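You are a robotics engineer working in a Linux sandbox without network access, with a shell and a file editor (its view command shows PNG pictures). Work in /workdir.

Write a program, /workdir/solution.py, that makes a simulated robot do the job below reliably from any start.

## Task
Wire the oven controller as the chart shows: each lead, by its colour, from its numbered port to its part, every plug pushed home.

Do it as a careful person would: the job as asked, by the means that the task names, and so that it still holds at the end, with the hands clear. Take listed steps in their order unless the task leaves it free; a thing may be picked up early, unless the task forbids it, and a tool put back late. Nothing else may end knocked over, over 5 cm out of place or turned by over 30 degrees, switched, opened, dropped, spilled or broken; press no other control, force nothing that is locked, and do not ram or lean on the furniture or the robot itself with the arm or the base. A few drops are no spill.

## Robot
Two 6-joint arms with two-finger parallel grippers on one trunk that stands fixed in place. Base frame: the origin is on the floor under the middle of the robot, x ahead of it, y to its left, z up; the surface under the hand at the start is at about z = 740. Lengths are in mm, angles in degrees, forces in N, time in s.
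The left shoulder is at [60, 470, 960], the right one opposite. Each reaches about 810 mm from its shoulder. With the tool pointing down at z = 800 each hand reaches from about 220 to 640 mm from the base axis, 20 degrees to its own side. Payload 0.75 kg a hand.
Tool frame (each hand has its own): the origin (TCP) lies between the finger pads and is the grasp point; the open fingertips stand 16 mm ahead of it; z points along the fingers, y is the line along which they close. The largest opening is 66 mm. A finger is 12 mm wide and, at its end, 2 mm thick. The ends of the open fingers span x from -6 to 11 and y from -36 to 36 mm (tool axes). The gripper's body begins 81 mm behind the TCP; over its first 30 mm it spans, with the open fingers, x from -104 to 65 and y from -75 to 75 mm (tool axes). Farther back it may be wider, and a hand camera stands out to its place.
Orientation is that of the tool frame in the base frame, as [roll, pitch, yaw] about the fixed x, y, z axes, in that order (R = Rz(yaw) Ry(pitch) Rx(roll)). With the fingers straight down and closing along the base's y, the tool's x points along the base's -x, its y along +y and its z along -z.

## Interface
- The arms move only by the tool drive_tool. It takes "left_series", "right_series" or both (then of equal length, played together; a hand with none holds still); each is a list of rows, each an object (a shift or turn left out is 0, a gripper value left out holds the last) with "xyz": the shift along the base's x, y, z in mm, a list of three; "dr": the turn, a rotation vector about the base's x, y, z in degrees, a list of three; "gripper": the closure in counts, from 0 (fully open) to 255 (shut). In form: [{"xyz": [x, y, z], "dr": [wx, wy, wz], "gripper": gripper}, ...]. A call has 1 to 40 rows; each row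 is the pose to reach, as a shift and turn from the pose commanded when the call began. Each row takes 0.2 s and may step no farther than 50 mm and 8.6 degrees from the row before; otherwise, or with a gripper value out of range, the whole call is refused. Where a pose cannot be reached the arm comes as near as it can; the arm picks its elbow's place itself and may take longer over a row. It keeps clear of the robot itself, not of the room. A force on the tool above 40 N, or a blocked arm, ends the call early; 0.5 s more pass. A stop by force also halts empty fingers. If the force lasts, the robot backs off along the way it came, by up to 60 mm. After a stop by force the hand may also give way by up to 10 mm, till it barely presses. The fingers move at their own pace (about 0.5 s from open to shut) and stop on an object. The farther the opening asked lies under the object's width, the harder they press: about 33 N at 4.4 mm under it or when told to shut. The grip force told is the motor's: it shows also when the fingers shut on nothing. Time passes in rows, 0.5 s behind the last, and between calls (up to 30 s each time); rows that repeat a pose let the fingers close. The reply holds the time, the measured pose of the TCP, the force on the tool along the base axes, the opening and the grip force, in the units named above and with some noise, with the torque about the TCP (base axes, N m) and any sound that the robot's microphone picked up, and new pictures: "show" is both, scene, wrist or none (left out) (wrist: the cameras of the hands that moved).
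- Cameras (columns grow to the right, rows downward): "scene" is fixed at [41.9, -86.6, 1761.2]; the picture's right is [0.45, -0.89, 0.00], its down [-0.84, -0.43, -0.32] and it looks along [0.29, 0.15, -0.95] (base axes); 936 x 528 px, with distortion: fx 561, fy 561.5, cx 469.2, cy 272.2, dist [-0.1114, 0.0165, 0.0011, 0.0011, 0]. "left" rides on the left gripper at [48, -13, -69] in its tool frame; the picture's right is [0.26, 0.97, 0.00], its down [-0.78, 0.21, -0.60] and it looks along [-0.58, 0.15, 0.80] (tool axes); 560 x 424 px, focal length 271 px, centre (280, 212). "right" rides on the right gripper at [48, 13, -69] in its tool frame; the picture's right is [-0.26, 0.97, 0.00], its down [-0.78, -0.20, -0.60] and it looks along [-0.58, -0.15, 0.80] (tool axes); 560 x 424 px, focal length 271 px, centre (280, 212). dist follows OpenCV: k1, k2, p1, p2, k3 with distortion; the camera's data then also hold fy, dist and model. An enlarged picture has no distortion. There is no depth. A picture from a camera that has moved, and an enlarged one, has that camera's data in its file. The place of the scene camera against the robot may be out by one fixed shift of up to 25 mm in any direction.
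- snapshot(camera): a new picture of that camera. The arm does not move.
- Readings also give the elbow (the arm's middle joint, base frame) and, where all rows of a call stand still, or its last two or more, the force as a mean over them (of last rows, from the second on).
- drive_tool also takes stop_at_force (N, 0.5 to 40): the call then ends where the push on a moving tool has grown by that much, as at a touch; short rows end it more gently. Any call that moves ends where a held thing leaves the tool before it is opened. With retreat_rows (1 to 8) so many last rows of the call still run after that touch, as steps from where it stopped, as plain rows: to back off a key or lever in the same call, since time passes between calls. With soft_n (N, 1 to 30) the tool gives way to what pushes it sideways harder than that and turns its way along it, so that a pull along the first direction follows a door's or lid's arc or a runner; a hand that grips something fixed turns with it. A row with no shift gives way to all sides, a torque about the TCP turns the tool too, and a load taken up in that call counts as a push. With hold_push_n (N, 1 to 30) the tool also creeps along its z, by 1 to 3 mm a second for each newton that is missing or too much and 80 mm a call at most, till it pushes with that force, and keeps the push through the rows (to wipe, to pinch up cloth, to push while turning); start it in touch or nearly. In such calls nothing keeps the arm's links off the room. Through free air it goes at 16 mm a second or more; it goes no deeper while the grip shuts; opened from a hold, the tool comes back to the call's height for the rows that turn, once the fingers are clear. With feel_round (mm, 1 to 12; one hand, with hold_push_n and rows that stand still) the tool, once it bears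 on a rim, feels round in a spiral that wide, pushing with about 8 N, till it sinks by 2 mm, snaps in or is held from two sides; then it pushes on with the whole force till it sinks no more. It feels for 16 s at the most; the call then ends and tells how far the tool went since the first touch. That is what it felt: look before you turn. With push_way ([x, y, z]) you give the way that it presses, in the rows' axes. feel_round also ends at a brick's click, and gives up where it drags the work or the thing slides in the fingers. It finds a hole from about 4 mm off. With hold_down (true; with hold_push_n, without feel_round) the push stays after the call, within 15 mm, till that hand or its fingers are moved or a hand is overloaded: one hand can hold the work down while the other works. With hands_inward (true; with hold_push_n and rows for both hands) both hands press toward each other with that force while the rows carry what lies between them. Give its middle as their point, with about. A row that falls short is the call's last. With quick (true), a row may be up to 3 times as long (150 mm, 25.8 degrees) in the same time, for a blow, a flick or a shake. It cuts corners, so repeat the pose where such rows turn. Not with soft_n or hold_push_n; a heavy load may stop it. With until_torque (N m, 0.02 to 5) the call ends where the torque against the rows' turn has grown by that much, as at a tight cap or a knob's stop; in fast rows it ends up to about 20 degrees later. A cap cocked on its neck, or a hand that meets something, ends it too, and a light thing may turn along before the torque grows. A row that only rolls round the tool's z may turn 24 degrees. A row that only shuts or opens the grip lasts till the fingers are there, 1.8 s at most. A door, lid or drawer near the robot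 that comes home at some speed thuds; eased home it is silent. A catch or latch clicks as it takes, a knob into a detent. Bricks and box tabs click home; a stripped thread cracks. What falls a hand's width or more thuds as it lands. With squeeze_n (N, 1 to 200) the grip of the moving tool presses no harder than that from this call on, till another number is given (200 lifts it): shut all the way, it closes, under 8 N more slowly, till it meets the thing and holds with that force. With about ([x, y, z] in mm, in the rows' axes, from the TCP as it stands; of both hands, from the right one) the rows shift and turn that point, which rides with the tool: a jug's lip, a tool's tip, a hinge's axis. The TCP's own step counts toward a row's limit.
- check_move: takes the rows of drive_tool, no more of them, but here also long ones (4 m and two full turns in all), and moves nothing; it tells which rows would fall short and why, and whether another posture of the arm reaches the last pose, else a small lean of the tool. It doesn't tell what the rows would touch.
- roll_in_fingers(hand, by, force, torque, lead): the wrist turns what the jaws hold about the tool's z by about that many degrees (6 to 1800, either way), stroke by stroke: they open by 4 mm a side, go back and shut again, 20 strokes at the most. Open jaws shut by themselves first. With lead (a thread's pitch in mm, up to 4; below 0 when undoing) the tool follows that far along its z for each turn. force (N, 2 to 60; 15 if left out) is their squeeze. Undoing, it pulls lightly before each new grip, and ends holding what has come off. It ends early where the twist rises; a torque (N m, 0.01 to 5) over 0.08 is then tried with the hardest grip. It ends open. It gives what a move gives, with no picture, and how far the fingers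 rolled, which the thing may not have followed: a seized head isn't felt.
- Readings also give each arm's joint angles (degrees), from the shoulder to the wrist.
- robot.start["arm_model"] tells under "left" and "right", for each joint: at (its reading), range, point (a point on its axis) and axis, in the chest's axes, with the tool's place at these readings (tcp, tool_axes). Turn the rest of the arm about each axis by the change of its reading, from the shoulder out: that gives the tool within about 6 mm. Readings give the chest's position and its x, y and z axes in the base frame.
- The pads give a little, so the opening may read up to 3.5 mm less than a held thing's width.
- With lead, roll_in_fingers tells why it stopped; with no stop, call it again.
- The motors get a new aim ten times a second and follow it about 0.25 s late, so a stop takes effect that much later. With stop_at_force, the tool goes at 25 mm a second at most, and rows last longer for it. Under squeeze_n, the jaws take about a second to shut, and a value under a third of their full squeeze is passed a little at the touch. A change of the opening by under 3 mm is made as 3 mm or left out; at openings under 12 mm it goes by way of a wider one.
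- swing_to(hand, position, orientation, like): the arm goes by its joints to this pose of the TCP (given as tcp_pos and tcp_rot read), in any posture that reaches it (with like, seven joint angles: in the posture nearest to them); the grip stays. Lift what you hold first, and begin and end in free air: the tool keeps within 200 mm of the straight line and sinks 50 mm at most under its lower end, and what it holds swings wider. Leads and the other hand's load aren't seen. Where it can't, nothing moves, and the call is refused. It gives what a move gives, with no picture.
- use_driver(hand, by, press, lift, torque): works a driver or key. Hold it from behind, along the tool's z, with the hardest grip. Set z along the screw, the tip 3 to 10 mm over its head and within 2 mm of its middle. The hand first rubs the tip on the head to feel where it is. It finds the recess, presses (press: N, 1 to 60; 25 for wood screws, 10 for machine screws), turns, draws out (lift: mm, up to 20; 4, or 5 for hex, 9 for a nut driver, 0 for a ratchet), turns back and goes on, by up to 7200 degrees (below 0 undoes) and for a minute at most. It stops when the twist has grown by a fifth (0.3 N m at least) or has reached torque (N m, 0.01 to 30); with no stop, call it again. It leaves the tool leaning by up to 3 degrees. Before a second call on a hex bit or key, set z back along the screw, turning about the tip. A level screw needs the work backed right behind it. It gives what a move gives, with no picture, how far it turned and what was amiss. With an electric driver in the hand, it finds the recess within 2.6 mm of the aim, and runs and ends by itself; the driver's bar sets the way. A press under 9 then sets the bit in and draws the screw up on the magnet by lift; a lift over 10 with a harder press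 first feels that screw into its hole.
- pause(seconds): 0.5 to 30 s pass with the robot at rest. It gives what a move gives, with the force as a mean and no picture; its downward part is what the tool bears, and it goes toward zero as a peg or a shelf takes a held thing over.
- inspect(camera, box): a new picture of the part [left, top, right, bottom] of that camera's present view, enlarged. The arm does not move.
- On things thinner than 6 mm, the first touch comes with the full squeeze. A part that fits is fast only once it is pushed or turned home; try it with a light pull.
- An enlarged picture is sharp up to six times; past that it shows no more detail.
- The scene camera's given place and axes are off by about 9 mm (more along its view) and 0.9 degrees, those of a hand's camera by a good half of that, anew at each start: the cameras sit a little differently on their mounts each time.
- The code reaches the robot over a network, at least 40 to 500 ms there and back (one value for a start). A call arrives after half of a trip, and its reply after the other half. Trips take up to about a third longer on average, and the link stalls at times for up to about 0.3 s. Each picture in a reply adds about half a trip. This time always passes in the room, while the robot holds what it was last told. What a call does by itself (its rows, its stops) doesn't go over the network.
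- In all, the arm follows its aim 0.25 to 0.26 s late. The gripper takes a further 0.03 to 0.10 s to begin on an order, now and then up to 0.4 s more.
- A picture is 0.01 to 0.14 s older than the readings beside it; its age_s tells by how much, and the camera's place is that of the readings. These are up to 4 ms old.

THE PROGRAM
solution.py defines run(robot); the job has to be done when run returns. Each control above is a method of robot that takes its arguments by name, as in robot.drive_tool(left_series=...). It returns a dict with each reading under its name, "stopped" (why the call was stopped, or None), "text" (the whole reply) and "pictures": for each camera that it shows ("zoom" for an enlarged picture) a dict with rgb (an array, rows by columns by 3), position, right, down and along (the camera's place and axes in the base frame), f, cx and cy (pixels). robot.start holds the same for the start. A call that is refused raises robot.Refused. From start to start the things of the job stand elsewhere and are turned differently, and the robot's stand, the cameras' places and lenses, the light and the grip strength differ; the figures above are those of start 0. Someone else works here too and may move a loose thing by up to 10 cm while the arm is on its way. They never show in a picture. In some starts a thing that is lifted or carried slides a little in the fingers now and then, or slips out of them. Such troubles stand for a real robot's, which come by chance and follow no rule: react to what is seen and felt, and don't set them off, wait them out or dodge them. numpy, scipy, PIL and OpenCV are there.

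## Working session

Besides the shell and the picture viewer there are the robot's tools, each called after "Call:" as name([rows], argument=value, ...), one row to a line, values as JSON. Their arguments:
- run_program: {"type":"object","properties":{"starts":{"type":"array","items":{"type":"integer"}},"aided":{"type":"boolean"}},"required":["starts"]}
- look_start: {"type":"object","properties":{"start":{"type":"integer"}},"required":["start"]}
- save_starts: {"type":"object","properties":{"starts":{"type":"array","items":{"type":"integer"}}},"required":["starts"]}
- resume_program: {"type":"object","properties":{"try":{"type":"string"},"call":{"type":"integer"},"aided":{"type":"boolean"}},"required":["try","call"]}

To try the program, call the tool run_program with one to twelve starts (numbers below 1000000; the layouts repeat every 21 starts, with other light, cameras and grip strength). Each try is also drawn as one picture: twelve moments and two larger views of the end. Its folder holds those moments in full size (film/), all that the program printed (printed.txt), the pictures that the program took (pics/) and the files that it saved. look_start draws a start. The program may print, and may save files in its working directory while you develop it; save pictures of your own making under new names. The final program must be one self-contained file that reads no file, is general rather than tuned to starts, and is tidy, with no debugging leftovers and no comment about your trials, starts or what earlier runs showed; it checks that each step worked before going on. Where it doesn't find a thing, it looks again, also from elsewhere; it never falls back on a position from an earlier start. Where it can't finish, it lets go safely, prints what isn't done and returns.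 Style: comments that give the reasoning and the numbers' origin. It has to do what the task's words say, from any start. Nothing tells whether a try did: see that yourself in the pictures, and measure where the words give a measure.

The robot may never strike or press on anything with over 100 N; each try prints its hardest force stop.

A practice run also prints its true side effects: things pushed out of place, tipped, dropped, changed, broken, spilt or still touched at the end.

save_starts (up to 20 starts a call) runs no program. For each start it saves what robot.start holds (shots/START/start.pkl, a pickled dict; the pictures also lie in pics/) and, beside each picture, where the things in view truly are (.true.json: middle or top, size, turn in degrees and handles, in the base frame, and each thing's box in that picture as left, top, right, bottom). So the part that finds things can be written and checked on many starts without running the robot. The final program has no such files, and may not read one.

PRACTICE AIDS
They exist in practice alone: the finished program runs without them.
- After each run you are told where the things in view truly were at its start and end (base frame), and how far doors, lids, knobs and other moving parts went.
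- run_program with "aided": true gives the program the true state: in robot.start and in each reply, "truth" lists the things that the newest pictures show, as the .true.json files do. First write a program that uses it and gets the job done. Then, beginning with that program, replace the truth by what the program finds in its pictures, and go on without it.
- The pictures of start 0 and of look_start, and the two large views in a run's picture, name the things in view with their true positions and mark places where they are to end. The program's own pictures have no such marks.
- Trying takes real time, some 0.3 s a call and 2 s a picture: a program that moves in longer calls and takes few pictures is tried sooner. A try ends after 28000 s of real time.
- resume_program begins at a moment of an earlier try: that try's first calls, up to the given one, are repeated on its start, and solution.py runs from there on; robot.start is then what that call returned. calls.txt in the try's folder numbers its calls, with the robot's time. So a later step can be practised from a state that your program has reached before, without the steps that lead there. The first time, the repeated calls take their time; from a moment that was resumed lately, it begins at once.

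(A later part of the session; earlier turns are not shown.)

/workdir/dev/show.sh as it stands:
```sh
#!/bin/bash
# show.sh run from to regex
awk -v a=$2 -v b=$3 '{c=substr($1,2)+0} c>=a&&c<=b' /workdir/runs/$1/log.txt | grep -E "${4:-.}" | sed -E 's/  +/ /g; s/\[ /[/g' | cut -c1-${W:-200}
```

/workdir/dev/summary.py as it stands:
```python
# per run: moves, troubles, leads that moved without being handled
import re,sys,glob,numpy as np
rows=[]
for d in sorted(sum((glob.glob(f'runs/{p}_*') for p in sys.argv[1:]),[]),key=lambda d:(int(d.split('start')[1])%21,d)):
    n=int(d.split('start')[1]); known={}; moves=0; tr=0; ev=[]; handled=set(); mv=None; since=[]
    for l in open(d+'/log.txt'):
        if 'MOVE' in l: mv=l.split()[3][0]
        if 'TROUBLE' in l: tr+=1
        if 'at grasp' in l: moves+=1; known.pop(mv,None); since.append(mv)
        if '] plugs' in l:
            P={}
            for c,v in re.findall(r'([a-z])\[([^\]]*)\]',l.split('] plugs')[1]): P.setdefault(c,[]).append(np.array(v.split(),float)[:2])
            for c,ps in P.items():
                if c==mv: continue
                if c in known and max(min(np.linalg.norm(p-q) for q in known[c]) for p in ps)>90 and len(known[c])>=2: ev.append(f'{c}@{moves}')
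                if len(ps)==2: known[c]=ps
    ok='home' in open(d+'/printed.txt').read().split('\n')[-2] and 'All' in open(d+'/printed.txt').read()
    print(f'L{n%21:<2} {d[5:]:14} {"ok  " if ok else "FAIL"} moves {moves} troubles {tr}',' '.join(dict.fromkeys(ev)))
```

Call:
run_program(starts=[54,56,59,60,61,63,64,65,68,70,71,79], aided=true)

```text
start 54: the program ran to its end; ended at 1543 s after 1213 calls; force stops 0; side effects: none; picture: runs/022_start54/film.png
truly, at the start (base frame, mm): red lead middle [256.0, 330.0, 743.0]; red plug middle [380.0, 371.0, 747.0], turned -83.0 degrees; red plug middle [386.0, 319.0, 747.0], turned -83.0 degrees; white lead middle [291.0, 125.0, 743.0]; white plug middle [422.0, 139.0, 747.0], turned -95.0 degrees; white plug middle [418.0, 88.0, 747.0], turned -95.0 degrees; blue lead middle [288.0, -129.0, 745.0]; blue plug middle [393.0, -45.0, 747.0], turned -64.0 degrees; blue plug middle [412.0, -99.0, 747.0], turned -63.0 degrees; yellow lead middle [315.0, -217.0, 743.0]; yellow plug middle [449.0, -186.0, 747.0], turned -89.0 degrees; yellow plug middle [441.0, -239.0, 747.0], turned -85.0 degrees; green lead middle [315.0, -259.0, 745.0]; green plug middle [438.0, -303.0, 747.0], turned -122.0 degrees; green plug middle [409.0, -347.0, 747.0], turned -122.0 degrees
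truly, at the end (base frame, mm): red lead middle [383.0, -128.0, 756.0]; red plug middle [491.0, 20.0, 780.0], turned -90.0 degrees; red plug middle [491.0, -280.0, 780.0], turned -90.0 degrees; white lead middle [448.0, -167.0, 777.0]; white plug middle [491.0, -375.0, 780.0], turned 89.0 degrees; white plug middle [491.0, -60.0, 780.0], turned -91.0 degrees; blue lead middle [439.0, 4.0, 784.0]; blue plug middle [491.0, 100.0, 780.0], turned -90.0 degrees; blue plug middle [491.0, -175.0, 780.0], turned -90.0 degrees; yellow lead middle [432.0, 53.0, 767.0]; yellow plug middle [491.0, -20.0, 780.0], turned 90.0 degrees; yellow plug middle [491.0, 205.0, 780.0], turned 90.0 degrees; green lead middle [445.0, 136.0, 777.0]; green plug middle [491.0, 330.0, 780.0], turned 91.0 degrees; green plug middle [491.0, 60.0, 780.0], turned 93.0 degrees
Trying again: the yellow plug is not under the hand
Trying again: the yellow plug is not under the hand
All ten plugs are home.

start 56: the program ran to its end; ended at 1834 s after 1327 calls; force stops 1, the hardest at 40 N; side effects: none; picture: runs/022_start56/film.png
truly, at the start (base frame, mm): red lead middle [323.0, 191.0, 743.0]; red plug middle [420.0, 277.0, 747.0], turned -62.0 degrees; red plug middle [448.0, 230.0, 747.0], turned -65.0 degrees; white lead middle [356.0, 173.0, 744.0]; white plug middle [496.0, 175.0, 747.0], turned -104.0 degrees; white plug middle [469.0, 115.0, 747.0], turned -100.0 degrees; blue lead middle [298.0, 5.0, 743.0]; blue plug middle [427.0, 18.0, 747.0], turned -96.0 degrees; blue plug middle [422.0, -33.0, 747.0], turned -96.0 degrees; yellow lead middle [325.0, -199.0, 743.0]; yellow plug middle [440.0, -133.0, 747.0], turned -71.0 degrees; yellow plug middle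 [456.0, -181.0, 747.0], turned -71.0 degrees; green lead middle [361.0, -278.0, 744.0]; green plug middle [492.0, -280.0, 747.0], turned -102.0 degrees; green plug middle [481.0, -331.0, 747.0], turned -102.0 degrees
truly, at the end (base frame, mm): red lead middle [433.0, -122.0, 762.0]; red plug middle [541.0, 20.0, 780.0], turned -90.0 degrees; red plug middle [541.0, -280.0, 780.0], turned -90.0 degrees; white lead middle [434.0, -222.0, 756.0]; white plug middle [541.0, -60.0, 780.0], turned -90.0 degrees; white plug middle [541.0, -375.0, 780.0], turned -90.0 degrees; blue lead middle [429.0, -29.0, 754.0]; blue plug middle [541.0, 100.0, 780.0], turned -90.0 degrees; blue plug middle [541.0, -175.0, 780.0], turned -90.0 degrees; yellow lead middle [419.0, 86.0, 760.0]; yellow plug middle [541.0, 205.0, 780.0], turned -90.0 degrees; yellow plug middle [541.0, -20.0, 780.0], turned -90.0 degrees; green lead middle [485.0, 201.0, 774.0]; green plug middle [541.0, 330.0, 780.0], turned -90.0 degrees; green plug middle [541.0, 60.0, 780.0], turned -90.0 degrees
Trying again: the fingers closed to 9.4 mm, not on the red barrel
Trying again: the green plug is not under the hand
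Trying again: the green plug is not under the hand
Trying again: the fingers closed to 0.0 mm, not on the green barrel
All ten plugs are home.

start 59: the program ran to its end; ended at 1648 s after 1212 calls; force stops 0; side effects: none; picture: runs/022_start59/film.png
truly, at the start (base frame, mm): red lead middle [318.0, 220.0, 743.0]; red plug middle [427.0, 291.0, 747.0], turned -68.0 degrees; red plug middle [447.0, 243.0, 747.0], turned -68.0 degrees; white lead middle [283.0, 164.0, 744.0]; white plug middle [416.0, 154.0, 747.0], turned -104.0 degrees; white plug middle [401.0, 104.0, 747.0], turned -106.0 degrees; blue lead middle [310.0, -102.0, 743.0]; blue plug middle [400.0, -12.0, 747.0], turned -59.0 degrees; blue plug middle [434.0, -52.0, 747.0], turned -58.0 degrees; yellow lead middle [322.0, -120.0, 744.0]; yellow plug middle [460.0, -137.0, 747.0], turned -101.0 degrees; yellow plug middle [429.0, -191.0, 747.0], turned -115.0 degrees; green lead middle [314.0, -391.0, 743.0]; green plug middle [414.0, -306.0, 747.0], turned -61.0 degrees; green plug middle [439.0, -352.0, 747.0], turned -61.0 degrees
truly, at the end (base frame, mm): red lead middle [421.0, -111.0, 778.0]; red plug middle [491.0, 20.0, 780.0], turned 90.0 degrees; red plug middle [491.0, -280.0, 780.0], turned -93.0 degrees; white lead middle [425.0, -180.0, 784.0]; white plug middle [491.0, -60.0, 780.0], turned -90.0 degrees; white plug middle [491.0, -375.0, 780.0], turned -91.0 degrees; blue lead middle [400.0, -28.0, 768.0]; blue plug middle [491.0, 100.0, 780.0], turned -90.0 degrees; blue plug middle [491.0, -175.0, 780.0], turned -90.0 degrees; yellow lead middle [437.0, 30.0, 784.0]; yellow plug middle [491.0, 205.0, 780.0], turned 90.0 degrees; yellow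 plug middle [491.0, -20.0, 780.0], turned 90.0 degrees; green lead middle [376.0, 193.0, 756.0]; green plug middle [491.0, 330.0, 780.0], turned -90.0 degrees; green plug middle [491.0, 60.0, 780.0], turned -90.0 degrees
Trying again: the right hand was held back
Trying again: the right hand was held back
Trying again: the yellow plug is not under the hand
Trying again: the yellow plug is not under the hand
Trying again: the yellow plug is not under the hand
All ten plugs are home.

start 60: the program ran to its end; ended at 1334 s after 1058 calls; force stops 1, the hardest at 40 N; side effects: none; picture: runs/022_start60/film.png
truly, at the start (base frame, mm): red lead middle [314.0, 342.0, 743.0]; red plug middle [427.0, 408.0, 747.0], turned -71.0 degrees; red plug middle [443.0, 359.0, 747.0], turned -71.0 degrees; white lead middle [359.0, 185.0, 743.0]; white plug middle [467.0, 262.0, 747.0], turned -66.0 degrees; white plug middle [488.0, 215.0, 747.0], turned -66.0 degrees; blue lead middle [350.0, 15.0, 744.0]; blue plug middle [425.0, 111.0, 747.0], turned -54.0 degrees; blue plug middle [486.0, 65.0, 747.0], turned -61.0 degrees; yellow lead middle [337.0, -17.0, 743.0]; yellow plug middle [464.0, -56.0, 747.0], turned -119.0 degrees; yellow plug middle [439.0, -102.0, 747.0], turned -118.0 degrees; green lead middle [298.0, -261.0, 743.0]; green plug middle [427.0, -279.0, 747.0], turned -109.0 degrees; green plug middle [410.0, -328.0, 747.0], turned -109.0 degrees
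truly, at the end (base frame, mm): red lead middle [458.0, -47.0, 763.0]; red plug middle [541.0, 70.0, 780.0], turned -90.0 degrees; white lead middle [462.0, -131.0, 768.0]; white plug middle [541.0, -10.0, 780.0], turned -90.0 degrees; blue lead middle [439.0, 32.0, 755.0]; blue plug middle [541.0, 150.0, 780.0], turned -90.0 degrees; blue plug middle [541.0, -125.0, 780.0], turned -90.0 degrees; yellow lead middle [460.0, 97.0, 766.0]; yellow plug middle [541.0, 30.0, 780.0], turned 90.0 degrees; yellow plug middle [541.0, 255.0, 780.0], turned 90.0 degrees; green lead middle [426.0, 243.0, 756.0]; green plug middle [541.0, 380.0, 780.0], turned -90.0 degrees; green plug middle [541.0, 110.0, 780.0], turned -90.0 degrees
Trying again: the fingers closed to 0.0 mm, not on the yellow barrel
Trying again: the yellow plug is not under the hand
All ten plugs are home.

start 61: the program ran to its end; ended at 1657 s after 1119 calls; force stops 5, the hardest at 64 N; side effects: none; picture: runs/022_start61/film.png
truly, at the start (base frame, mm): red lead middle [259.0, 356.0, 741.0]; red plug middle [387.0, 380.0, 747.0], turned -91.0 degrees; red plug middle [386.0, 330.0, 747.0], turned -91.0 degrees; white lead middle [333.0, 173.0, 744.0]; white plug middle [460.0, 210.0, 747.0], turned -86.0 degrees; white plug middle [465.0, 158.0, 747.0], turned -85.0 degrees; blue lead middle [372.0, 76.0, 743.0]; blue plug middle [501.0, 96.0, 747.0], turned -94.0 degrees; blue plug middle [499.0, 44.0, 747.0], turned -92.0 degrees; yellow lead middle [301.0, -115.0, 744.0]; yellow plug middle [396.0, -24.0, 747.0], turned -55.0 degrees; yellow plug middle [426.0, -66.0, 747.0], turned -55.0 degrees; green lead middle [305.0, -199.0, 744.0]; green plug middle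 [435.0, -206.0, 747.0], turned -105.0 degrees; green plug middle [423.0, -257.0, 747.0], turned -104.0 degrees
truly, at the end (base frame, mm): red lead middle [431.0, -30.0, 762.0]; red plug middle [541.0, 120.0, 780.0], turned -90.0 degrees; red plug middle [541.0, -180.0, 780.0], turned -90.0 degrees; white lead middle [440.0, -128.0, 760.0]; white plug middle [541.0, 40.0, 780.0], turned -90.0 degrees; white plug middle [541.0, -275.0, 780.0], turned -90.0 degrees; blue lead middle [428.0, 59.0, 753.0]; blue plug middle [541.0, 200.0, 780.0], turned -90.0 degrees; blue plug middle [541.0, -75.0, 780.0], turned -90.0 degrees; yellow lead middle [479.0, 122.0, 765.0]; yellow plug middle [541.0, 305.0, 780.0], turned -89.0 degrees; yellow plug middle [541.0, 80.0, 780.0], turned -90.0 degrees; green lead middle [443.0, -86.0, 746.0]; green plug middle [446.0, 22.0, 749.0], turned -82.0 degrees; green plug middle [368.0, -28.0, 747.0], turned 19.0 degrees
Trying again: the right hand was held back
Trying again: the left hand was held back
Trying again: the left hand was held back
Trying again: the left hand was held back
Trying again: the left hand was held back
Trying again: the left hand was held back
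Trying again: the left hand was held back
Trying again: the left hand was held back
Trying again: the left hand was held back
Trying again: the left hand was held back
Trying again: the left hand was held back
Trying again: the left hand was held back
Trying again: the left hand was held back
Not done: no plug is known to be home in port 2, FONTE.

start 63: the program ran to its end; ended at 1117 s after 898 calls; force stops 0; side effects: none; picture: runs/022_start63/film.png
truly, at the start (base frame, mm): red lead middle [321.0, 249.0, 744.0]; red plug middle [454.0, 271.0, 747.0], turned -90.0 degrees; red plug middle [443.0, 219.0, 747.0], turned -91.0 degrees; white lead middle [277.0, 137.0, 744.0]; white plug middle [406.0, 162.0, 747.0], turned -88.0 degrees; white plug middle [407.0, 108.0, 747.0], turned -93.0 degrees; blue lead middle [330.0, -5.0, 743.0]; blue plug middle [455.0, -54.0, 747.0], turned -118.0 degrees; blue plug middle [423.0, -89.0, 747.0], turned -123.0 degrees; yellow lead middle [301.0, -227.0, 743.0]; yellow plug middle [413.0, -156.0, 747.0], turned -69.0 degrees; yellow plug middle [432.0, -204.0, 747.0], turned -69.0 degrees; green lead middle [283.0, -357.0, 743.0]; green plug middle [382.0, -271.0, 747.0], turned -60.0 degrees; green plug middle [407.0, -316.0, 747.0], turned -60.0 degrees
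truly, at the end (base frame, mm): red lead middle [427.0, -149.0, 762.0]; white lead middle [384.0, -214.0, 756.0]; white plug middle [491.0, -375.0, 780.0], turned -90.0 degrees; blue lead middle [380.0, -42.0, 754.0]; blue plug middle [491.0, 100.0, 780.0], turned -90.0 degrees; blue plug middle [491.0, -175.0, 780.0], turned -90.0 degrees; yellow lead middle [368.0, 91.0, 756.0]; yellow plug middle [491.0, 205.0, 780.0], turned -90.0 degrees; green lead middle [376.0, 193.0, 758.0]; green plug middle [491.0, 330.0, 780.0], turned -90.0 degrees
Trying again: the left hand was held back
All ten plugs are home.

start 64: the program ran to its end; ended at 1433 s after 950 calls; force stops 0; side effects: none; picture: runs/022_start64/film.png
truly, at the start (base frame, mm): red lead middle [347.0, 305.0, 743.0]; red plug middle [445.0, 387.0, 747.0], turned -60.0 degrees; red plug middle [473.0, 345.0, 747.0], turned -67.0 degrees; white lead middle [313.0, 191.0, 744.0]; white plug middle [437.0, 203.0, 747.0], turned -99.0 degrees; white plug middle [448.0, 149.0, 747.0], turned -96.0 degrees; blue lead middle [334.0, 25.0, 743.0]; blue plug middle [462.0, 54.0, 747.0], turned -88.0 degrees; blue plug middle [463.0, 3.0, 747.0], turned -88.0 degrees; yellow lead middle [320.0, -138.0, 744.0]; yellow plug middle [430.0, -63.0, 747.0], turned -67.0 degrees; yellow plug middle [450.0, -110.0, 747.0], turned -67.0 degrees; green lead middle [339.0, -228.0, 744.0]; green plug middle [470.0, -238.0, 747.0], turned -107.0 degrees; green plug middle [455.0, -288.0, 747.0], turned -107.0 degrees; wiring chart middle [803.0, 213.0, 873.0], turned -86.0 degrees
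truly, at the end (base frame, mm): red lead middle [434.0, -31.0, 758.0]; red plug middle [541.0, 120.0, 780.0], turned -90.0 degrees; red plug middle [541.0, -180.0, 780.0], turned -90.0 degrees; white lead middle [433.0, -118.0, 756.0]; white plug middle [541.0, 40.0, 780.0], turned -90.0 degrees; white plug middle [541.0, -275.0, 780.0], turned -90.0 degrees; blue lead middle [440.0, 68.0, 760.0]; blue plug middle [541.0, 200.0, 780.0], turned -90.0 degrees; blue plug middle [541.0, -75.0, 780.0], turned -90.0 degrees; yellow lead middle [464.0, 236.0, 766.0]; yellow plug middle [541.0, 305.0, 780.0], turned -90.0 degrees; yellow plug middle [541.0, 80.0, 780.0], turned 89.0 degrees; green lead middle [463.0, 288.0, 770.0]; green plug middle [541.0, 430.0, 780.0], turned -89.0 degrees; green plug middle [541.0, 160.0, 780.0], turned -90.0 degrees
All ten plugs are home.

start 65: the program ran to its end; ended at 1020 s after 820 calls; force stops 0; side effects: none; picture: runs/022_start65/film.png
truly, at the start (base frame, mm): red lead middle [336.0, 285.0, 743.0]; red plug middle [442.0, 362.0, 747.0], turned -66.0 degrees; red plug middle [463.0, 315.0, 747.0], turned -66.0 degrees; white lead middle [301.0, 149.0, 743.0]; white plug middle [433.0, 143.0, 747.0], turned -104.0 degrees; white plug middle [421.0, 92.0, 747.0], turned -104.0 degrees; blue lead middle [323.0, -70.0, 743.0]; blue plug middle [444.0, -26.0, 747.0], turned -79.0 degrees; blue plug middle [455.0, -76.0, 747.0], turned -84.0 degrees; yellow lead middle [363.0, -197.0, 744.0]; yellow plug middle [495.0, -194.0, 747.0], turned -99.0 degrees; yellow plug middle [487.0, -245.0, 747.0], turned -101.0 degrees; green lead middle [326.0, -288.0, 744.0]; green plug middle [447.0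, -333.0, 747.0], turned -120.0 degrees; green plug middle [422.0, -378.0, 747.0], turned -120.0 degrees
truly, at the end (base frame, mm): red lead middle [432.0, -129.0, 758.0]; red plug middle [541.0, 20.0, 780.0], turned -90.0 degrees; red plug middle [541.0, -280.0, 780.0], turned -90.0 degrees; white lead middle [434.0, -216.0, 756.0]; white plug middle [541.0, -60.0, 780.0], turned -90.0 degrees; white plug middle [541.0, -375.0, 780.0], turned -90.0 degrees; blue lead middle [428.0, -37.0, 755.0]; blue plug middle [541.0, 100.0, 780.0], turned -90.0 degrees; blue plug middle [541.0, -175.0, 780.0], turned -90.0 degrees; yellow lead middle [457.0, 137.0, 776.0]; yellow plug middle [541.0, 205.0, 780.0], turned -90.0 degrees; yellow plug middle [541.0, -20.0, 780.0], turned -90.0 degrees; green lead middle [463.0, 205.0, 786.0]; green plug middle [541.0, 330.0, 780.0], turned -83.0 degrees; green plug middle [541.0, 60.0, 780.0], turned -90.0 degrees
All ten plugs are home.

start 68: the program ran to its end; ended at 1228 s after 904 calls; force stops 1, the hardest at 40 N; side effects: none; picture: runs/022_start68/film.png
truly, at the start (base frame, mm): red lead middle [310.0, 274.0, 744.0]; red plug middle [438.0, 301.0, 747.0], turned -89.0 degrees; red plug middle [439.0, 249.0, 747.0], turned -91.0 degrees; white lead middle [328.0, 194.0, 743.0]; white plug middle [460.0, 184.0, 747.0], turned -105.0 degrees; white plug middle [446.0, 134.0, 747.0], turned -105.0 degrees; blue lead middle [320.0, -49.0, 743.0]; blue plug middle [447.0, -20.0, 747.0], turned -89.0 degrees; blue plug middle [448.0, -72.0, 747.0], turned -89.0 degrees; yellow lead middle [265.0, -182.0, 743.0]; yellow plug middle [394.0, -146.0, 747.0], turned -87.0 degrees; yellow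 plug middle [396.0, -197.0, 747.0], turned -85.0 degrees; green lead middle [305.0, -227.0, 744.0]; green plug middle [433.0, -247.0, 747.0], turned -107.0 degrees; green plug middle [419.0, -293.0, 747.0], turned -114.0 degrees
truly, at the end (base frame, mm): red lead middle [382.0, -129.0, 757.0]; red plug middle [491.0, 20.0, 780.0], turned -90.0 degrees; red plug middle [491.0, -280.0, 780.0], turned -90.0 degrees; white lead middle [384.0, -218.0, 756.0]; white plug middle [491.0, -60.0, 780.0], turned -90.0 degrees; white plug middle [491.0, -375.0, 780.0], turned -90.0 degrees; blue lead middle [380.0, -29.0, 755.0]; blue plug middle [491.0, 100.0, 780.0], turned -90.0 degrees; blue plug middle [491.0, -175.0, 780.0], turned -90.0 degrees; yellow lead middle [386.0, 89.0, 756.0]; yellow plug middle [491.0, 205.0, 780.0], turned -90.0 degrees; yellow plug middle [491.0, -20.0, 780.0], turned -90.0 degrees; green lead middle [404.0, 194.0, 764.0]; green plug middle [491.0, 60.0, 780.0], turned -89.0 degrees; green plug middle [491.0, 330.0, 780.0], turned 90.0 degrees
Trying again: the green plug does not sit well in the fingers
All ten plugs are home.

start 70: the program ran to its end; ended at 1278 s after 877 calls; force stops 2, the hardest at 40 N; side effects: none; picture: runs/022_start70/film.png
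truly, at the start (base frame, mm): red lead middle [317.0, 230.0, 743.0]; red plug middle [413.0, 319.0, 747.0], turned -58.0 degrees; red plug middle [440.0, 275.0, 747.0], turned -58.0 degrees; white lead middle [299.0, 86.0, 744.0]; white plug middle [402.0, 170.0, 747.0], turned -62.0 degrees; white plug middle [426.0, 124.0, 747.0], turned -61.0 degrees; blue lead middle [264.0, 104.0, 744.0]; blue plug middle [390.0, 57.0, 747.0], turned -121.0 degrees; blue plug middle [357.0, 19.0, 747.0], turned -121.0 degrees; yellow lead middle [322.0, -140.0, 743.0]; yellow plug middle [451.0, -169.0, 747.0], turned -114.0 degrees; yellow plug middle [430.0, -216.0, 747.0], turned -114.0 degrees; green lead middle [293.0, -333.0, 743.0]; green plug middle [414.0, -285.0, 747.0], turned -80.0 degrees; green plug middle [423.0, -336.0, 747.0], turned -80.0 degrees
truly, at the end (base frame, mm): red lead middle [383.0, -129.0, 756.0]; red plug middle [491.0, 20.0, 780.0], turned -90.0 degrees; red plug middle [491.0, -280.0, 780.0], turned -90.0 degrees; white lead middle [417.0, -209.0, 772.0]; white plug middle [491.0, -60.0, 780.0], turned -90.0 degrees; white plug middle [491.0, -375.0, 780.0], turned -90.0 degrees; blue lead middle [415.0, -80.0, 761.0]; blue plug middle [491.0, 100.0, 780.0], turned -89.0 degrees; blue plug middle [491.0, -175.0, 780.0], turned -90.0 degrees; yellow lead middle [368.0, 92.0, 756.0]; yellow plug middle [491.0, 205.0, 780.0], turned -90.0 degrees; yellow plug middle [491.0, -20.0, 780.0], turned -90.0 degrees; green lead middle [376.0, 192.0, 759.0]; green plug middle [491.0, 330.0, 780.0], turned -90.0 degrees; green plug middle [491.0, 60.0, 780.0], turned -90.0 degrees
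Trying again: the white plug does not sit well in the fingers
All ten plugs are home.

start 71: the program ran to its end; ended at 1140 s after 863 calls; force stops 0; side effects: none; picture: runs/022_start71/film.png
truly, at the start (base frame, mm): red lead middle [282.0, 313.0, 742.0]; red plug middle [412.0, 324.0, 747.0], turned -97.0 degrees; red plug middle [406.0, 273.0, 747.0], turned -97.0 degrees; white lead middle [366.0, 175.0, 743.0]; white plug middle [493.0, 137.0, 747.0], turned -118.0 degrees; white plug middle [468.0, 91.0, 747.0], turned -118.0 degrees; blue lead middle [337.0, -44.0, 743.0]; blue plug middle [449.0, 24.0, 747.0], turned -70.0 degrees; blue plug middle [466.0, -25.0, 747.0], turned -70.0 degrees; yellow lead middle [360.0, -188.0, 743.0]; yellow plug middle [486.0, -147.0, 747.0], turned -83.0 degrees; yellow plug middle [493.0, -197.0, 747.0], turned -88.0 degrees; green lead middle [379.0, -246.0, 744.0]; green plug middle [509.0, -251.0, 747.0], turned -103.0 degrees; green plug middle [497.0, -302.0, 747.0], turned -102.0 degrees
truly, at the end (base frame, mm): white lead middle [435.0, -216.0, 756.0]; white plug middle [541.0, -375.0, 780.0], turned -90.0 degrees; blue lead middle [429.0, -33.0, 755.0]; blue plug middle [541.0, 100.0, 780.0], turned -90.0 degrees; yellow lead middle [433.0, 115.0, 756.0]; yellow plug middle [541.0, 205.0, 780.0], turned -90.0 degrees; yellow plug middle [541.0, -20.0, 780.0], turned -90.0 degrees; green lead middle [453.0, 204.0, 763.0]; green plug middle [541.0, 330.0, 780.0], turned 89.0 degrees
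All ten plugs are home.

start 79: the program ran to its end; ended at 1256 s after 870 calls; force stops 1, the hardest at 40 N; side effects: none; picture: runs/022_start79/film.png
truly, at the start (base frame, mm): red lead middle [346.0, 442.0, 743.0]; red plug middle [470.0, 483.0, 747.0], turned -83.0 degrees; red plug middle [477.0, 432.0, 747.0], turned -83.0 degrees; white lead middle [321.0, 181.0, 744.0]; white plug middle [450.0, 218.0, 747.0], turned -82.0 degrees; white plug middle [451.0, 165.0, 747.0], turned -87.0 degrees; blue lead middle [325.0, 134.0, 744.0]; blue plug middle [454.0, 96.0, 747.0], turned -114.0 degrees; blue plug middle [425.0, 61.0, 747.0], turned -113.0 degrees; yellow lead middle [395.0, -104.0, 743.0]; yellow plug middle [488.0, -9.0, 747.0], turned -56.0 degrees; yellow plug middle [516.0, -52.0, 747.0], turned -55.0 degrees; green lead middle [362.0, -327.0, 743.0]; green plug middle [471.0, -256.0, 747.0], turned -69.0 degrees; green plug middle [490.0, -304.0, 747.0], turned -69.0 degrees
truly, at the end (base frame, mm): red lead middle [433.0, -27.0, 756.0]; red plug middle [541.0, 120.0, 780.0], turned -90.0 degrees; red plug middle [541.0, -180.0, 780.0], turned -90.0 degrees; white lead middle [470.0, -123.0, 766.0]; white plug middle [541.0, 40.0, 780.0], turned -90.0 degrees; white plug middle [541.0, -275.0, 780.0], turned -91.0 degrees; blue lead middle [476.0, 13.0, 769.0]; blue plug middle [541.0, 200.0, 780.0], turned -89.0 degrees; blue plug middle [541.0, -75.0, 780.0], turned -90.0 degrees; yellow lead middle [418.0, 192.0, 756.0]; yellow plug middle [541.0, 305.0, 780.0], turned -90.0 degrees; yellow plug middle [541.0, 80.0, 780.0], turned -90.0 degrees; green lead middle [425.0, 293.0, 758.0]; green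 plug middle [541.0, 430.0, 780.0], turned -90.0 degrees; green plug middle [541.0, 160.0, 780.0], turned -90.0 degrees
All ten plugs are home.
```

```bash
cd /workdir && python3 dev/summary.py 022 && cat dev/moves.sh && dev/moves.sh 022_start61
```

```text
L0  022_start63    ok   moves 29 troubles 1 r@16 r@17 r@18
L1  022_start64    ok   moves 26 troubles 0 g@19 g@20 g@21 g@22 g@23
L2  022_start65    ok   moves 27 troubles 0 g@21 g@22 g@23 g@24
L5  022_start68    ok   moves 24 troubles 1 g@17 g@18 g@19
L7  022_start70    ok   moves 29 troubles 1 
L8  022_start71    ok   moves 26 troubles 0 g@18 g@19 g@20 g@21
L12 022_start54    ok   moves 37 troubles 2 b@2 b@3 b@4 b@5 b@6 b@7 y@13 g@13 w@15 g@16 g@17 y@19 g@22 g@24 g@27
L14 022_start56    ok   moves 42 troubles 4 
L16 022_start79    ok   moves 30 troubles 0 
L17 022_start59    ok   moves 37 troubles 5 y@16 y@17
L18 022_start60    ok   moves 31 troubles 2 y@14 y@15
L19 022_start61    FAIL moves 39 troubles 13 w@20 g@28
#!/bin/bash
grep -E "MOVE|TROUBLE|at grasp|cords" /workdir/runs/$1/log.txt | sed -E 's/  +/ /g; s/\[ /[/g' | awk '/MOVE/{m=$0; next} /cords/{c=$4; next} /at grasp/{print m, "| near",c, "open",$NF; next} {print}' | cut -c1-140
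[18 28s] MOVE green [-130.84 -374.5 -13.93] right (0, 0) [-112. -516. 0.] 5.94 (-1, 445) | near False open 12.4
[33 51s] MOVE green [-113.74 -324.92 4.22] right (0, 0) [-112. -444. 0.] 3.75 (-1, 445) | near False open 12.4
[51 78s] MOVE red [-166.79 260.27 -1.37] left (0, 0) [-112. 396. 0.] 5.66 (1, 339) | near False open 12.7
[67 101s] MOVE red [-162.79 214.29 -41.04] left (0, 0) [-112. 348. 0.] 3.24 (1, 339) | near False open 12.4
[84 126s] MOVE white [-94.29 89.71 3.55] left (8, 0) [-112. 300. 0.] 5.82 (1, 235) | near False open 12.4
[99 149s] MOVE white [-86.98 45.4 -48.22] left (8, 0) [-112. 252. 25.] 3.61 (1, 235) | near False open 12.4
[117 179s] MOVE yellow [-126.1 -197.87 56.88] right (15, 0) [-112. -324. 0.] 6.1 (-1, 245) | near True open 12.4
[146 218s] MOVE yellow [-156.27 -153.91 58.12] right (15, 0) [-112. -252. 0.] 3.35 (-1, 245) | near True open 12.4
[175 258s] MOVE blue [-54.25 -74.74 -2.46] right (30, 0) GAS 7.83 None | near True open 12.4
[230 334s] MOVE blue [-52.41 -28.6 33.33] left (25, 0) port 1 3.26 None | near False open 12.4
[270 392s] MOVE yellow [-114.06 -251.16 8.28] right (30, 0) [-232. -60. 0.] 12.42 None | near False open 12.4
[285 422s] MOVE yellow [-98.68 -321.3 -17.09] right (30, 0) [-112. -108. 25.] 8.93 None | near False open 12.7
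[302 450s] MOVE green [-122.9 -404.93 -75.39] right (0, 0) [-212. -444. -25.] 8.38 (-1, 445) | near False open 12.7
[318 481s] MOVE yellow [-234.29 -68.19 75.16] left (20, 0) SONDA 10.74 None | near False open 12.4
[358 545s] MOVE yellow [-98.38 -122.98 -32.17] left (30, 0) port 4 3.08 None | near False open 12.7
[399 600s] MOVE white [-110.49 251.66 32.08] left (0, 0) [-112. 108. 0.] 16.37 None | near False open 12.4
[416 627s] MOVE white [-109.25 300.86 35.67] left (0, 0) [-192. 180. 25.] 13.47 None | near False open 12.4
[433 655s] MOVE white [-113.37 107.16 -3.08] left (8, 0) [-232. -132. 25.] 11.39 None | near False open 12.4
[451 687s] MOVE green [-175.04 -264.69 -91.16] right (0, 0) [-112. -468. 0.] 8.26 (-1, 445) | near False open 12.4
[469 721s] MOVE green [-166.42 -46.52 140.1 ] right (20, 0) [-192. -300. 0.] 12.9 (-1, 445) | near True open 12.4
[509 779s] MOVE green [-130.4 -256.78 -123.7 ] right (0, 180) [-112. -564. 0.] 8.57 (-1, 445) | near True open 12.4
[546 834s] TROUBLE the right hand was held back
[549 842s] MOVE white [-236.06 -27.03 20.11] left (30, 0) [-212. -156. -25.] 10.63 None | near True open 12.7
[583 889s] MOVE white [-207.27 136.52 49.99] left (30, 0) port 5 6.89 None | near False open 12.7
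[621 946s] MOVE white [-207.02 -156.06 -58.61] right (20, 0) ALARME 3.1 None | near False open 12.4
[659 1002s] MOVE green [-120.64 -202.43 108.37] right (25, 0) [-212. -156. -25.] 11.9 None | near True open 12.7
[694 1058s] MOVE green [-117.07 -92. 121.33] left (15, -180) [-112. 132. 0.] 8.89 None | near True open 12.4
[710 1080s] TROUBLE the left hand was held back
[711 1084s] TROUBLE the left hand was held back
[728 1108s] TROUBLE the left hand was held back
[732 1114s] MOVE red [-112.2 347.78 3.55] left (0, 0) [-112. 108. 0.] 15.32 None | near True open 12.1
[766 1159s] TROUBLE the left hand was held back
[784 1182s] MOVE red [-111.57 381.34 53.58] left (8, 0) [-172. 228. 25.] 12.43 None | near False open 12.4
[798 1208s] TROUBLE the left hand was held back
[802 1212s] MOVE red [-135.44 101.12 -21.27] left (8, 0) [-232. -84. 25.] 9.22 None | near True open 12.4
[840 1265s] MOVE red [-201.29 174.5 44.24] left (30, 0) port 3 6.23 None | near True open 12.7
[901 1350s] MOVE red [-249.84 -79.9 -82.46] right (15, 180) [-112. -300. 0.] 5.66 None | near True open 12.4
[941 1406s] MOVE red [-102.37 -288.35 -60.77] right (25, 0) FAISCA 2.54 None | near False open 12.7
[979 1464s] MOVE green [-105.4 -102.06 117.68] left (15, -180) [-112. 132. 0.] 12.96 None | near True open 12.1
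[994 1485s] TROUBLE the left hand was held back
[998 1490s] MOVE green [-91.28 -97.87 117.56] left (15, -180) [-112. 132. 0.] 13.48 None | near True open 12.7
[1013 1511s] TROUBLE the left hand was held back
[1017 1516s] MOVE green [-97.22 -101.66 127.95] left (15, -180) [-112. 132. 0.] 14.0 None | near True open 12.7
[1030 1535s] TROUBLE the left hand was held back
[1034 1540s] MOVE green [-91.14 -101.88 128.55] left (15, -180) [-112. 132. 0.] 14.51 None | near True open 12.7
[1054 1566s] TROUBLE the left hand was held back
[1056 1568s] MOVE green [-87.31 -104.24 123.57] left (15, -180) [-112. 132. 0.] 15.14 None | near True open 12.7
[1076 1596s] TROUBLE the left hand was held back
[1078 1598s] MOVE green [-87.05 -106.51 125.81] left (15, -180) [-112. 132. 0.] 15.67 None | near True open 12.7
[1097 1624s] TROUBLE the left hand was held back
[1099 1626s] MOVE green [-85.77 -107.27 127.51] left (15, -180) [-112. 132. 0.] 16.2 None | near True open 12.7
[1118 1653s] TROUBLE the left hand was held back
```

View /workdir/runs/022_start61/film.png

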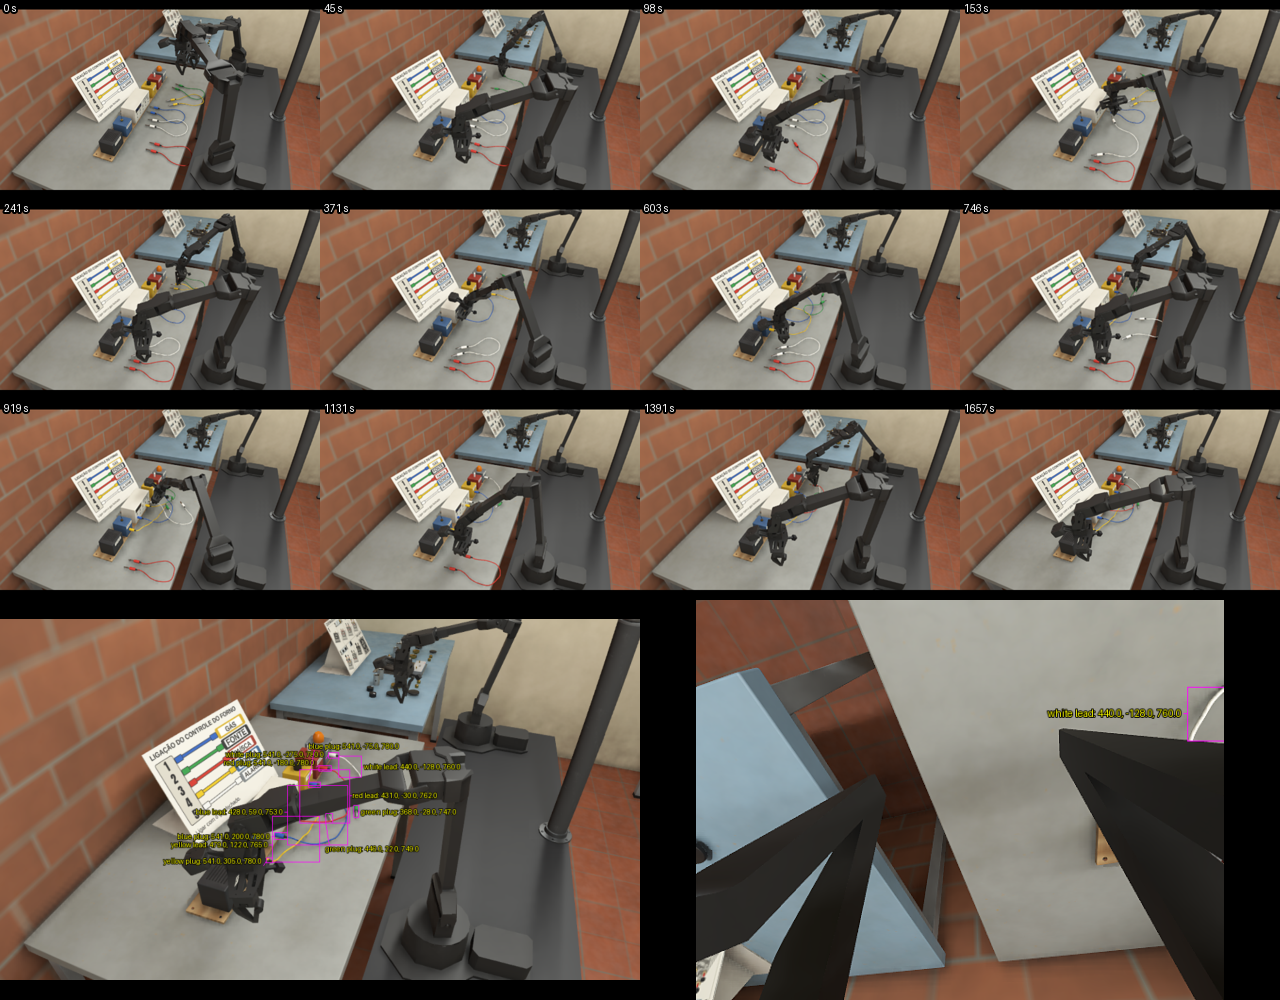

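```bash
cd /workdir && W=170 dev/show.sh 022_start61 690 735 "send|TROUBLE|MOVE|picture|plugs|grasp" | cut -c1-200; cat dev/pics.py; grep -n "picture" runs/022_start61/log.txt | awk '{print $1,$2,$4}' | sed 's/^[0-9]*:\[//' | tr '\n' ';' | cut -c1-6000
```

```text
[690 1053s] send right 11 [-214.16 -589.56 220.65] q [-1. -12. 123. 3. 71. -1.] lag [0.03 -1.33 -0.45 -0.51 0.05 0.24] F [1.7 0.5 -7.6] 65.7 
[691 1056s] send left 10 [-147.95 152.56 202.39] q [30. 10. 100. -1. 71. -5.] lag [0.45 0.58 -0.92 -0.65 0.06 0.06] F [-10.6 6.6 -3. ] 65.7 
[692 1056s] picture left 271
[692 1056s] plugs r[-113. 348. 5.] g[-199. -155. -3.] g[-117. -87. 125.] g[-107. -467. -49.] r[-112. 395. 6.] g[-195. -447. -84.]
[692 1056s] MOVE green [-116.82 -87.48 124.56] left (15, -180) [-112. 132. 0.] 8.84 None
[693 1058s] send left 6 [-147.89 -51.93 123.33] q [50. 40. 67. -1. 74. -5.] lag [0.29 0.33 -1.05 -0.43 0.27 -0.22] F [-11.1 14.4 -0.4] 65.7 
[694 1058s] picture left 271
[694 1058s] plugs g[-117. -92. 121.] r[-113. 348. 5.] g[-199. -155. -3.] g[-107. -467. -49.] r[-112. 395. 6.] g[-195. -447. -84.]
[694 1058s] MOVE green [-117.07 -92. 121.33] left (15, -180) [-112. 132. 0.] 8.89 None
[695 1061s] send left 4 [-114.5 -92.83 67.4 ] q [49. 46. 69. 3. 52. -17.] lag [0.17 0.38 -0.63 -0.8 -0.19 0.73] F [-2. 1.8 4.1] 27.9 
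[696 1061s] picture left 271
[697 1063s] send left 1 [-114.47 -92.11 64.6 ] q [49. 46. 69. 2. 52. -17.] lag [0.13 0.12 -0.55 -0.47 -0.23 0.6 ] F [-7.6 10.6 2.2] 0.0 
[698 1064s] send left 4 [-121.48 -91.67 35.18] q [50. 48. 72. 2. 46. -14.] lag [0.33 0.67 -1.02 -0.68 0.34 0.58] F [2.2 -1.6 4.4] 0.0 
[699 1066s] send left 1 [-121.76 -91.58 34.18] q [50. 48. 72. 2. 46. -15.] lag [0.38 0.53 -0.94 -0.93 0.25 0.8 ] F [1.9 -2.5 4. ] 27.9 
[700 1067s] send left 2 [-120.22 -88.79 29.65] q [50. 49. 72. 2. 47. -15.] lag [0.13 0.48 -1.45 -0.92 0.44 0.84] F [-11.4 13.2 3.1] 27.9 
[701 1068s] send left 2 [-118.93 -90.28 19.7 ] q [50. 50. 71. 2. 46. -15.] lag [0.21 0.45 -1.16 -0.91 -0.1 0.89] F [-5.7 7.1 4.2] 27.9 
[702 1069s] send left 1 [-118.23 -90.77 19.91] q [50. 50. 71. 2. 45. -15.] lag [0.21 0.44 -1.13 -0.85 0.1 0.84] F [-4.8 5.4 5.6] 12.4 
[702 1069s] at grasp [-0.19 -0.07 -0.12 0.48 -1.38 1.36] 28.0 12.4
[703 1072s] send left 6 [-79.83 -118.56 25.29] q [49. 61. 47. 0. 60. -12.] lag [1.84 0.18 -2.1 0.13 -0.41 0.07] F [-18.1 31.4 5.3] 12.7 
[704 1073s] send left 2 [-79.92 -117.27 35.34] q [49. 61. 46. 0. 62. -12.] lag [1.57 -2.64 -2.03 0.09 0.18 0.15] F [6.5 0.9 -8.2] 12.7 
[705 1074s] send left 2 [-78.97 -117.76 58.64] q [49. 59. 45. -0. 65. -12.] lag [1.62 -3.31 -1.47 0.18 -0.27 -0.07] F [1.1 8.9 -9.6] 12.7 
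[706 1075s] send left 2 [-79.89 -116.18 74.78] q [49. 58. 44. -0. 67. -12.] lag [1.63 -3.82 -1.32 0.49 -0.66 -0.36] F [3.7 8. -10.9] 12.7 
[707 1076s] send left 2 [-80.75 -115.21 82.03] q [49. 58. 43. -0. 70. -12.] lag [1.56 -5.03 -1.37 0.69 -0.31 -0.43] F [27.8 -21. -12.9] 12.7 
[708 1078s] send left 6 [-94.24 -108.83 66.77] q [49. 57. 46. 0. 70. -12.] lag [1.97 -8.75 18.91 2.51 -19.39 -4.4 ] F [-8.2 9.8 -3.6] 12.7 stopped in row 3 (left hand): t
[709 1079s] send left 1 [-91.75 -110.11 72.91] q [49. 57. 45. 0. 71. -12.] lag [1.7 -3.01 -0.05 0.45 -1.19 -0.2 ] F [-11.9 12.9 0.4] 22.6 
[710 1080s] send left 3 [-91.72 -107.16 121.31] q [49. 54. 42. 1. 76. -13.] lag [1.73 -4.53 -0.86 0.43 -0.72 0.11] F [-1.3 -0.1 -7.1] 22.6 
[710 1080s] TROUBLE the left hand was held back
[710 1080s] MOVE green [-107.37 -467.16 -49.42] right (0, 0) [-192. -204. 0.] 13.34 None
[711 1084s] send left 14 [-195.33 459.67 206.48] q [-20. -3. 116. -1. 70. -5.] lag [1.7 -5.8 2.21 0.65 0.5 -0.04] F [-9.9 -5.1 -3.4] 22.6 
[711 1084s] TROUBLE the left hand was held back
[711 1084s] MOVE green [-107.37 -467.16 -49.42] right (0, 0) [-192. -204. 0.] 13.34 None
[712 1086s] send left 2 [-215.25 450.44 224.87] q [-20. -10. 120. -1. 70. -6.] lag [2.41 -7.39 2.21 0.43 1.1 0.47] F [11.1 2.8 -0.1] 22.6 
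[713 1088s] send right 6 [-129.78 -475.87 116.42] q [16. 15. 111. 3. 56. -1.] lag [0.68 -0.58 0.02 -0.64 -0.94 0.42] F [-8.9 -2.9 1.6] 65.7 
[714 1088s] picture right 271
[714 1088s] plugs r[-113. 348. 5.] g[-199. -155. -3.] r[-112. 395. 6.] g[-195. -447. -84.]
[714 1088s] MOVE green [-195.21 -446.54 -83.62] right (0, 0) [-192. -204. 0.] 13.34 None
[715 1090s] send right 3 [-217.22 -456.13 118.51] q [25. 3. 128. 3. 50. -1.] lag [0.38 -2.3 0.61 -0.54 -0.52 0.59] F [10.4 4.2 -3.4] 65.7 
[716 1090s] picture right 271
[716 1090s] plugs r[-113. 348. 5.] g[-199. -155. -3.] r[-112. 395. 6.]
[717 1092s] send right 3 [-225.37 -452.15 198.3 ] q [26. -7. 121. 3. 67. -1.] lag [0.58 -1.95 -0.52 -0.41 0.18 0.62] F [1. -0.8 -7.8] 65.7 
[718 1092s] picture right 271
[718 1092s] plugs r[-113. 348. 5.] g[-199. -155. -3.] r[-112. 395. 6.]
[719 1095s] send right 3 [-280.07 -448.54 199.11] q [33. -15. 130. 3. 67. -0.] lag [0.59 -1.83 0.3 -0.45 0.28 0.4 ] F [10.1 5.6 -1.6] 65.7 
[720 1095s] picture right 271
[720 1095s] plugs r[-113. 348. 5.] g[-199. -155. -3.] r[-112. 395. 6.]
[721 1097s] send right 3 [-318.24 -498.09 199.19] q [27. -27. 139. 3. 69. -1.] lag [-0.13 -1.63 0.27 -0.35 0.12 0.19] F [7.6 5.6 -0.3] 65.7 
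[722 1097s] picture right 271
[722 1097s] plugs r[-113. 348. 5.] g[-199. -155. -3.] r[-112. 395. 6.]
[723 1099s] send right 5 [-242.13 -362.36 200.73] q [41. -0. 113. 3. 68. -1.] lag [0.42 -0.16 -0.68 -0.48 0.21 0.25] F [-6.9 -7.3 -2. ] 65.7 
[724 1099s] picture right 271
[724 1099s] plugs r[-113. 348. 5.] g[-199. -155. -3.] r[-112. 395. 6.]
[725 1101s] send right 2 [-257.31 -361.91 201.26] q [43. -2. 116. 3. 68. -1.] lag [0.44 -2.23 0.51 -0.59 -0.71 0.52] F [8.8 7.7 0.2] 65.7 
[726 1101s] picture right 271
[726 1101s] plugs g[-182. -156. 68.] r[-113. 348. 5.] g[-199. -155. -3.] r[-112. 395. 6.]
[726 1101s] MOVE green [-199.03 -154.89 -3.41] left (30, 0) [-112. 132. 0.] 12.45 None
[727 1105s] send right 9 [-214.13 -591.82 217.91] q [-2. -12. 123. 3. 71. -1.] lag [0.3 -0.39 -0.43 -0.46 0.13 0.33] F [-9.4 0.2 -3.6] 65.7 
[728 1108s] send left 15 [-246.24 -76.64 145.94] q [61. 26. 87. -1. 59. -5.] lag [2.21 -0.85 -2.72 0.33 0.43 -0.01] F [-7.1 13.2 -0.8] 66.0 
[728 1108s] TROUBLE the left hand was held back
[728 1108s] MOVE red [-112.64 348.17 5.01] left (0, 0) [-132. 108. 0.] 15.35 None
[729 1111s] send left 8 [-153.05 130.54 203.8 ] q [33. 11. 98. -1. 71. -6.] lag [2.63 -4.42 -0.28 0.29 0.22 1. ] F [8.6 -7.2 -2.1] 66.0 
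[730 1111s] picture left 271
[730 1111s] plugs g[-182. -156. 68.] r[-113. 348. 5.] g[-199. -155. -3.] r[-112. 395. 6.]
[730 1111s] MOVE red [-112.64 348.17 5.01] left (0, 0) [-112. 108. 0.] 15.32 None
[731 1114s] send left 7 [-119.8 346.14 117.76] q [1. 14. 113. -1. 55. -5.] lag [2.21 -4.82 3.2 0.47 -0.98 0.44] F [0.9 -0.9 5.1] 66.0 
[732 1114s] picture left 271
[732 1114s] plugs r[-112. 348. 4.] r[-112. 395. 5.] g[-182. -156. 68.] g[-199. -155. -3.]
[732 1114s] MOVE red [-112.2 347.78 3.55] left (0, 0) [-112. 108. 0.] 15.32 None
[733 1117s] send left 3 [-96.9 347.29 70.79] q [1. 23. 110. -1. 48. -2.] lag [2.2 -5.1 3.67 0.35 -2.39 1.02] F [-11. -0.7 4.2] 27.9 
[734 1117s] picture left 271
[735 1119s] send left 1 [-96.43 347.46 70.55] q [1. 23. 110. -1. 48. -2.] lag [2.29 -5.13 3.7 0.21 -2.29 1.11] F [-7.9 0.2 2.6] 0.0 
# pics.py run cols scale call... : montage of tape pictures (nearest picture at or after the call), hand pictures turned upright
import sys,pickle,cv2,numpy as np; sys.path.insert(0,'.'); from lib0 import stream
T=stream(sys.argv[1]+'/tape.pkl'); cols,sc=int(sys.argv[2]),float(sys.argv[3]); ims=[]
for n in map(int,sys.argv[4:]):
    while not T[n][2]['pictures']: n+=1
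    k,p=next(iter(T[n][2]['pictures'].items())); im=cv2.imdecode(p['rgb'],1)[...,::-1]
    if k!='scene': im=im[::-1,::-1]
    im=cv2.resize(np.ascontiguousarray(im),(int(560*sc),int(560*sc*im.shape[0]/im.shape[1])),interpolation=cv2.INTER_CUBIC if sc*560>im.shape[1] else cv2.INTER_AREA)
    cv2.putText(im,f'{n} {k}',(5,15),0,.5,(0,255,255),1); ims.append(im)
H=max(i.shape[0] for i in ims);W=ims[0].shape[1]; M=np.zeros(((len(ims)+cols-1)//cols*H,cols*W,3),np.uint8)
for k,i in enumerate(ims): M[k//cols*H:k//cols*H+i.shape[0],k%cols*W:k%cols*W+W]=i
cv2.imwrite('tmp/m.png',M)
4 5s] left;6 8s] left;8 10s] right;10 13s] right;12 16s] left;13 16s] left;15 22s] left;18 28s] right;20 32s] right;31 48s] right;33 51s] right;35 54s] right;46 71s] right;49 75s] left;51 78s] left;53 81s] left;65 98s] left;67 101s] left;69 104s] left;80 120s] left;82 123s] left;84 126s] left;86 130s] left;97 146s] left;99 149s] left;101 152s] left;112 170s] left;115 176s] right;117 179s] right;119 181s] right;144 216s] right;146 218s] right;148 221s] right;173 256s] right;175 258s] right;177 262s] right;201 293s] right;203 295s] right;227 326s] right;230 334s] left;232 338s] left;239 349s] left;241 350s] left;265 382s] left;268 390s] right;270 392s] right;272 396s] right;283 419s] right;285 422s] right;287 426s] right;298 444s] right;300 447s] right;302 450s] right;304 455s] right;315 474s] right;318 481s] left;320 488s] left;327 500s] left;329 502s] left;352 531s] left;355 538s] right;358 545s] left;360 548s] left;368 560s] left;370 561s] left;395 594s] left;397 597s] left;399 600s] left;401 603s] left;412 621s] left;414 624s] left;416 627s] left;418 630s] left;429 648s] left;431 652s] left;433 655s] left;435 658s] left;446 678s] left;449 685s] right;451 687s] right;453 694s] right;465 715s] right;467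 718s] right;469 721s] right;471 725s] right;503 771s] right;505 774s] right;507 776s] right;509 779s] right;511 781s] right;546 834s] right;549 842s] left;551 846s] left;579 884s] left;581 887s] left;583 889s] left;585 894s] left;592 906s] left;594 907s] left;618 938s] left;621 946s] right;623 952s] right;630 964s] right;632 966s] right;655 995s] right;657 999s] right;659 1002s] right;661 1006s] right;689 1048s] right;692 1056s] left;694 1058s] left;696 1061s] left;714 1088s] right;716 1090s] right;718 1092s] right;720 1095s] right;722 1097s] right;724 1099s] right;726 1101s] right;730 1111s] left;732 1114s] left;734 1117s] left;768 1162s] left;770 1164s] left;772 1166s] left;774 1168s] left;776 1170s] left;778 1174s] left;780 1176s] left;782 1179s] left;784 1182s] left;786 1186s] left;797 1204s] left;800 1209s] left;802 1212s] left;804 1215s] left;836 1260s] left;838 1263s] left;840 1265s] left;842 1270s] left;871 1307s] left;873 1309s] left;898 1341s] left;901 1350s] right;903 1353s] right;939 1404s] right;941 1406s] right;943 1411s] right;950 1423s] right;952 1425s] right;974 1454s] right;977 1460s] left;979 1464s] left;981 1466s] left;996 1487s] left;998 1490s] left;1000 1493s] left;1015 1513s] left;1017 1516s] left;1019 1518s] left;1032 1537s] left;1034 1540s] left;1036 1542s] left;1054 1566s] left;1056 1568s] left;1058 1571s] left;1076 1596s] left;1078 1598s] left;1080 1600s] left;1097 1624s] left;1099 1626s] left;1101 1629s] left;1118 1653s] left;
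```

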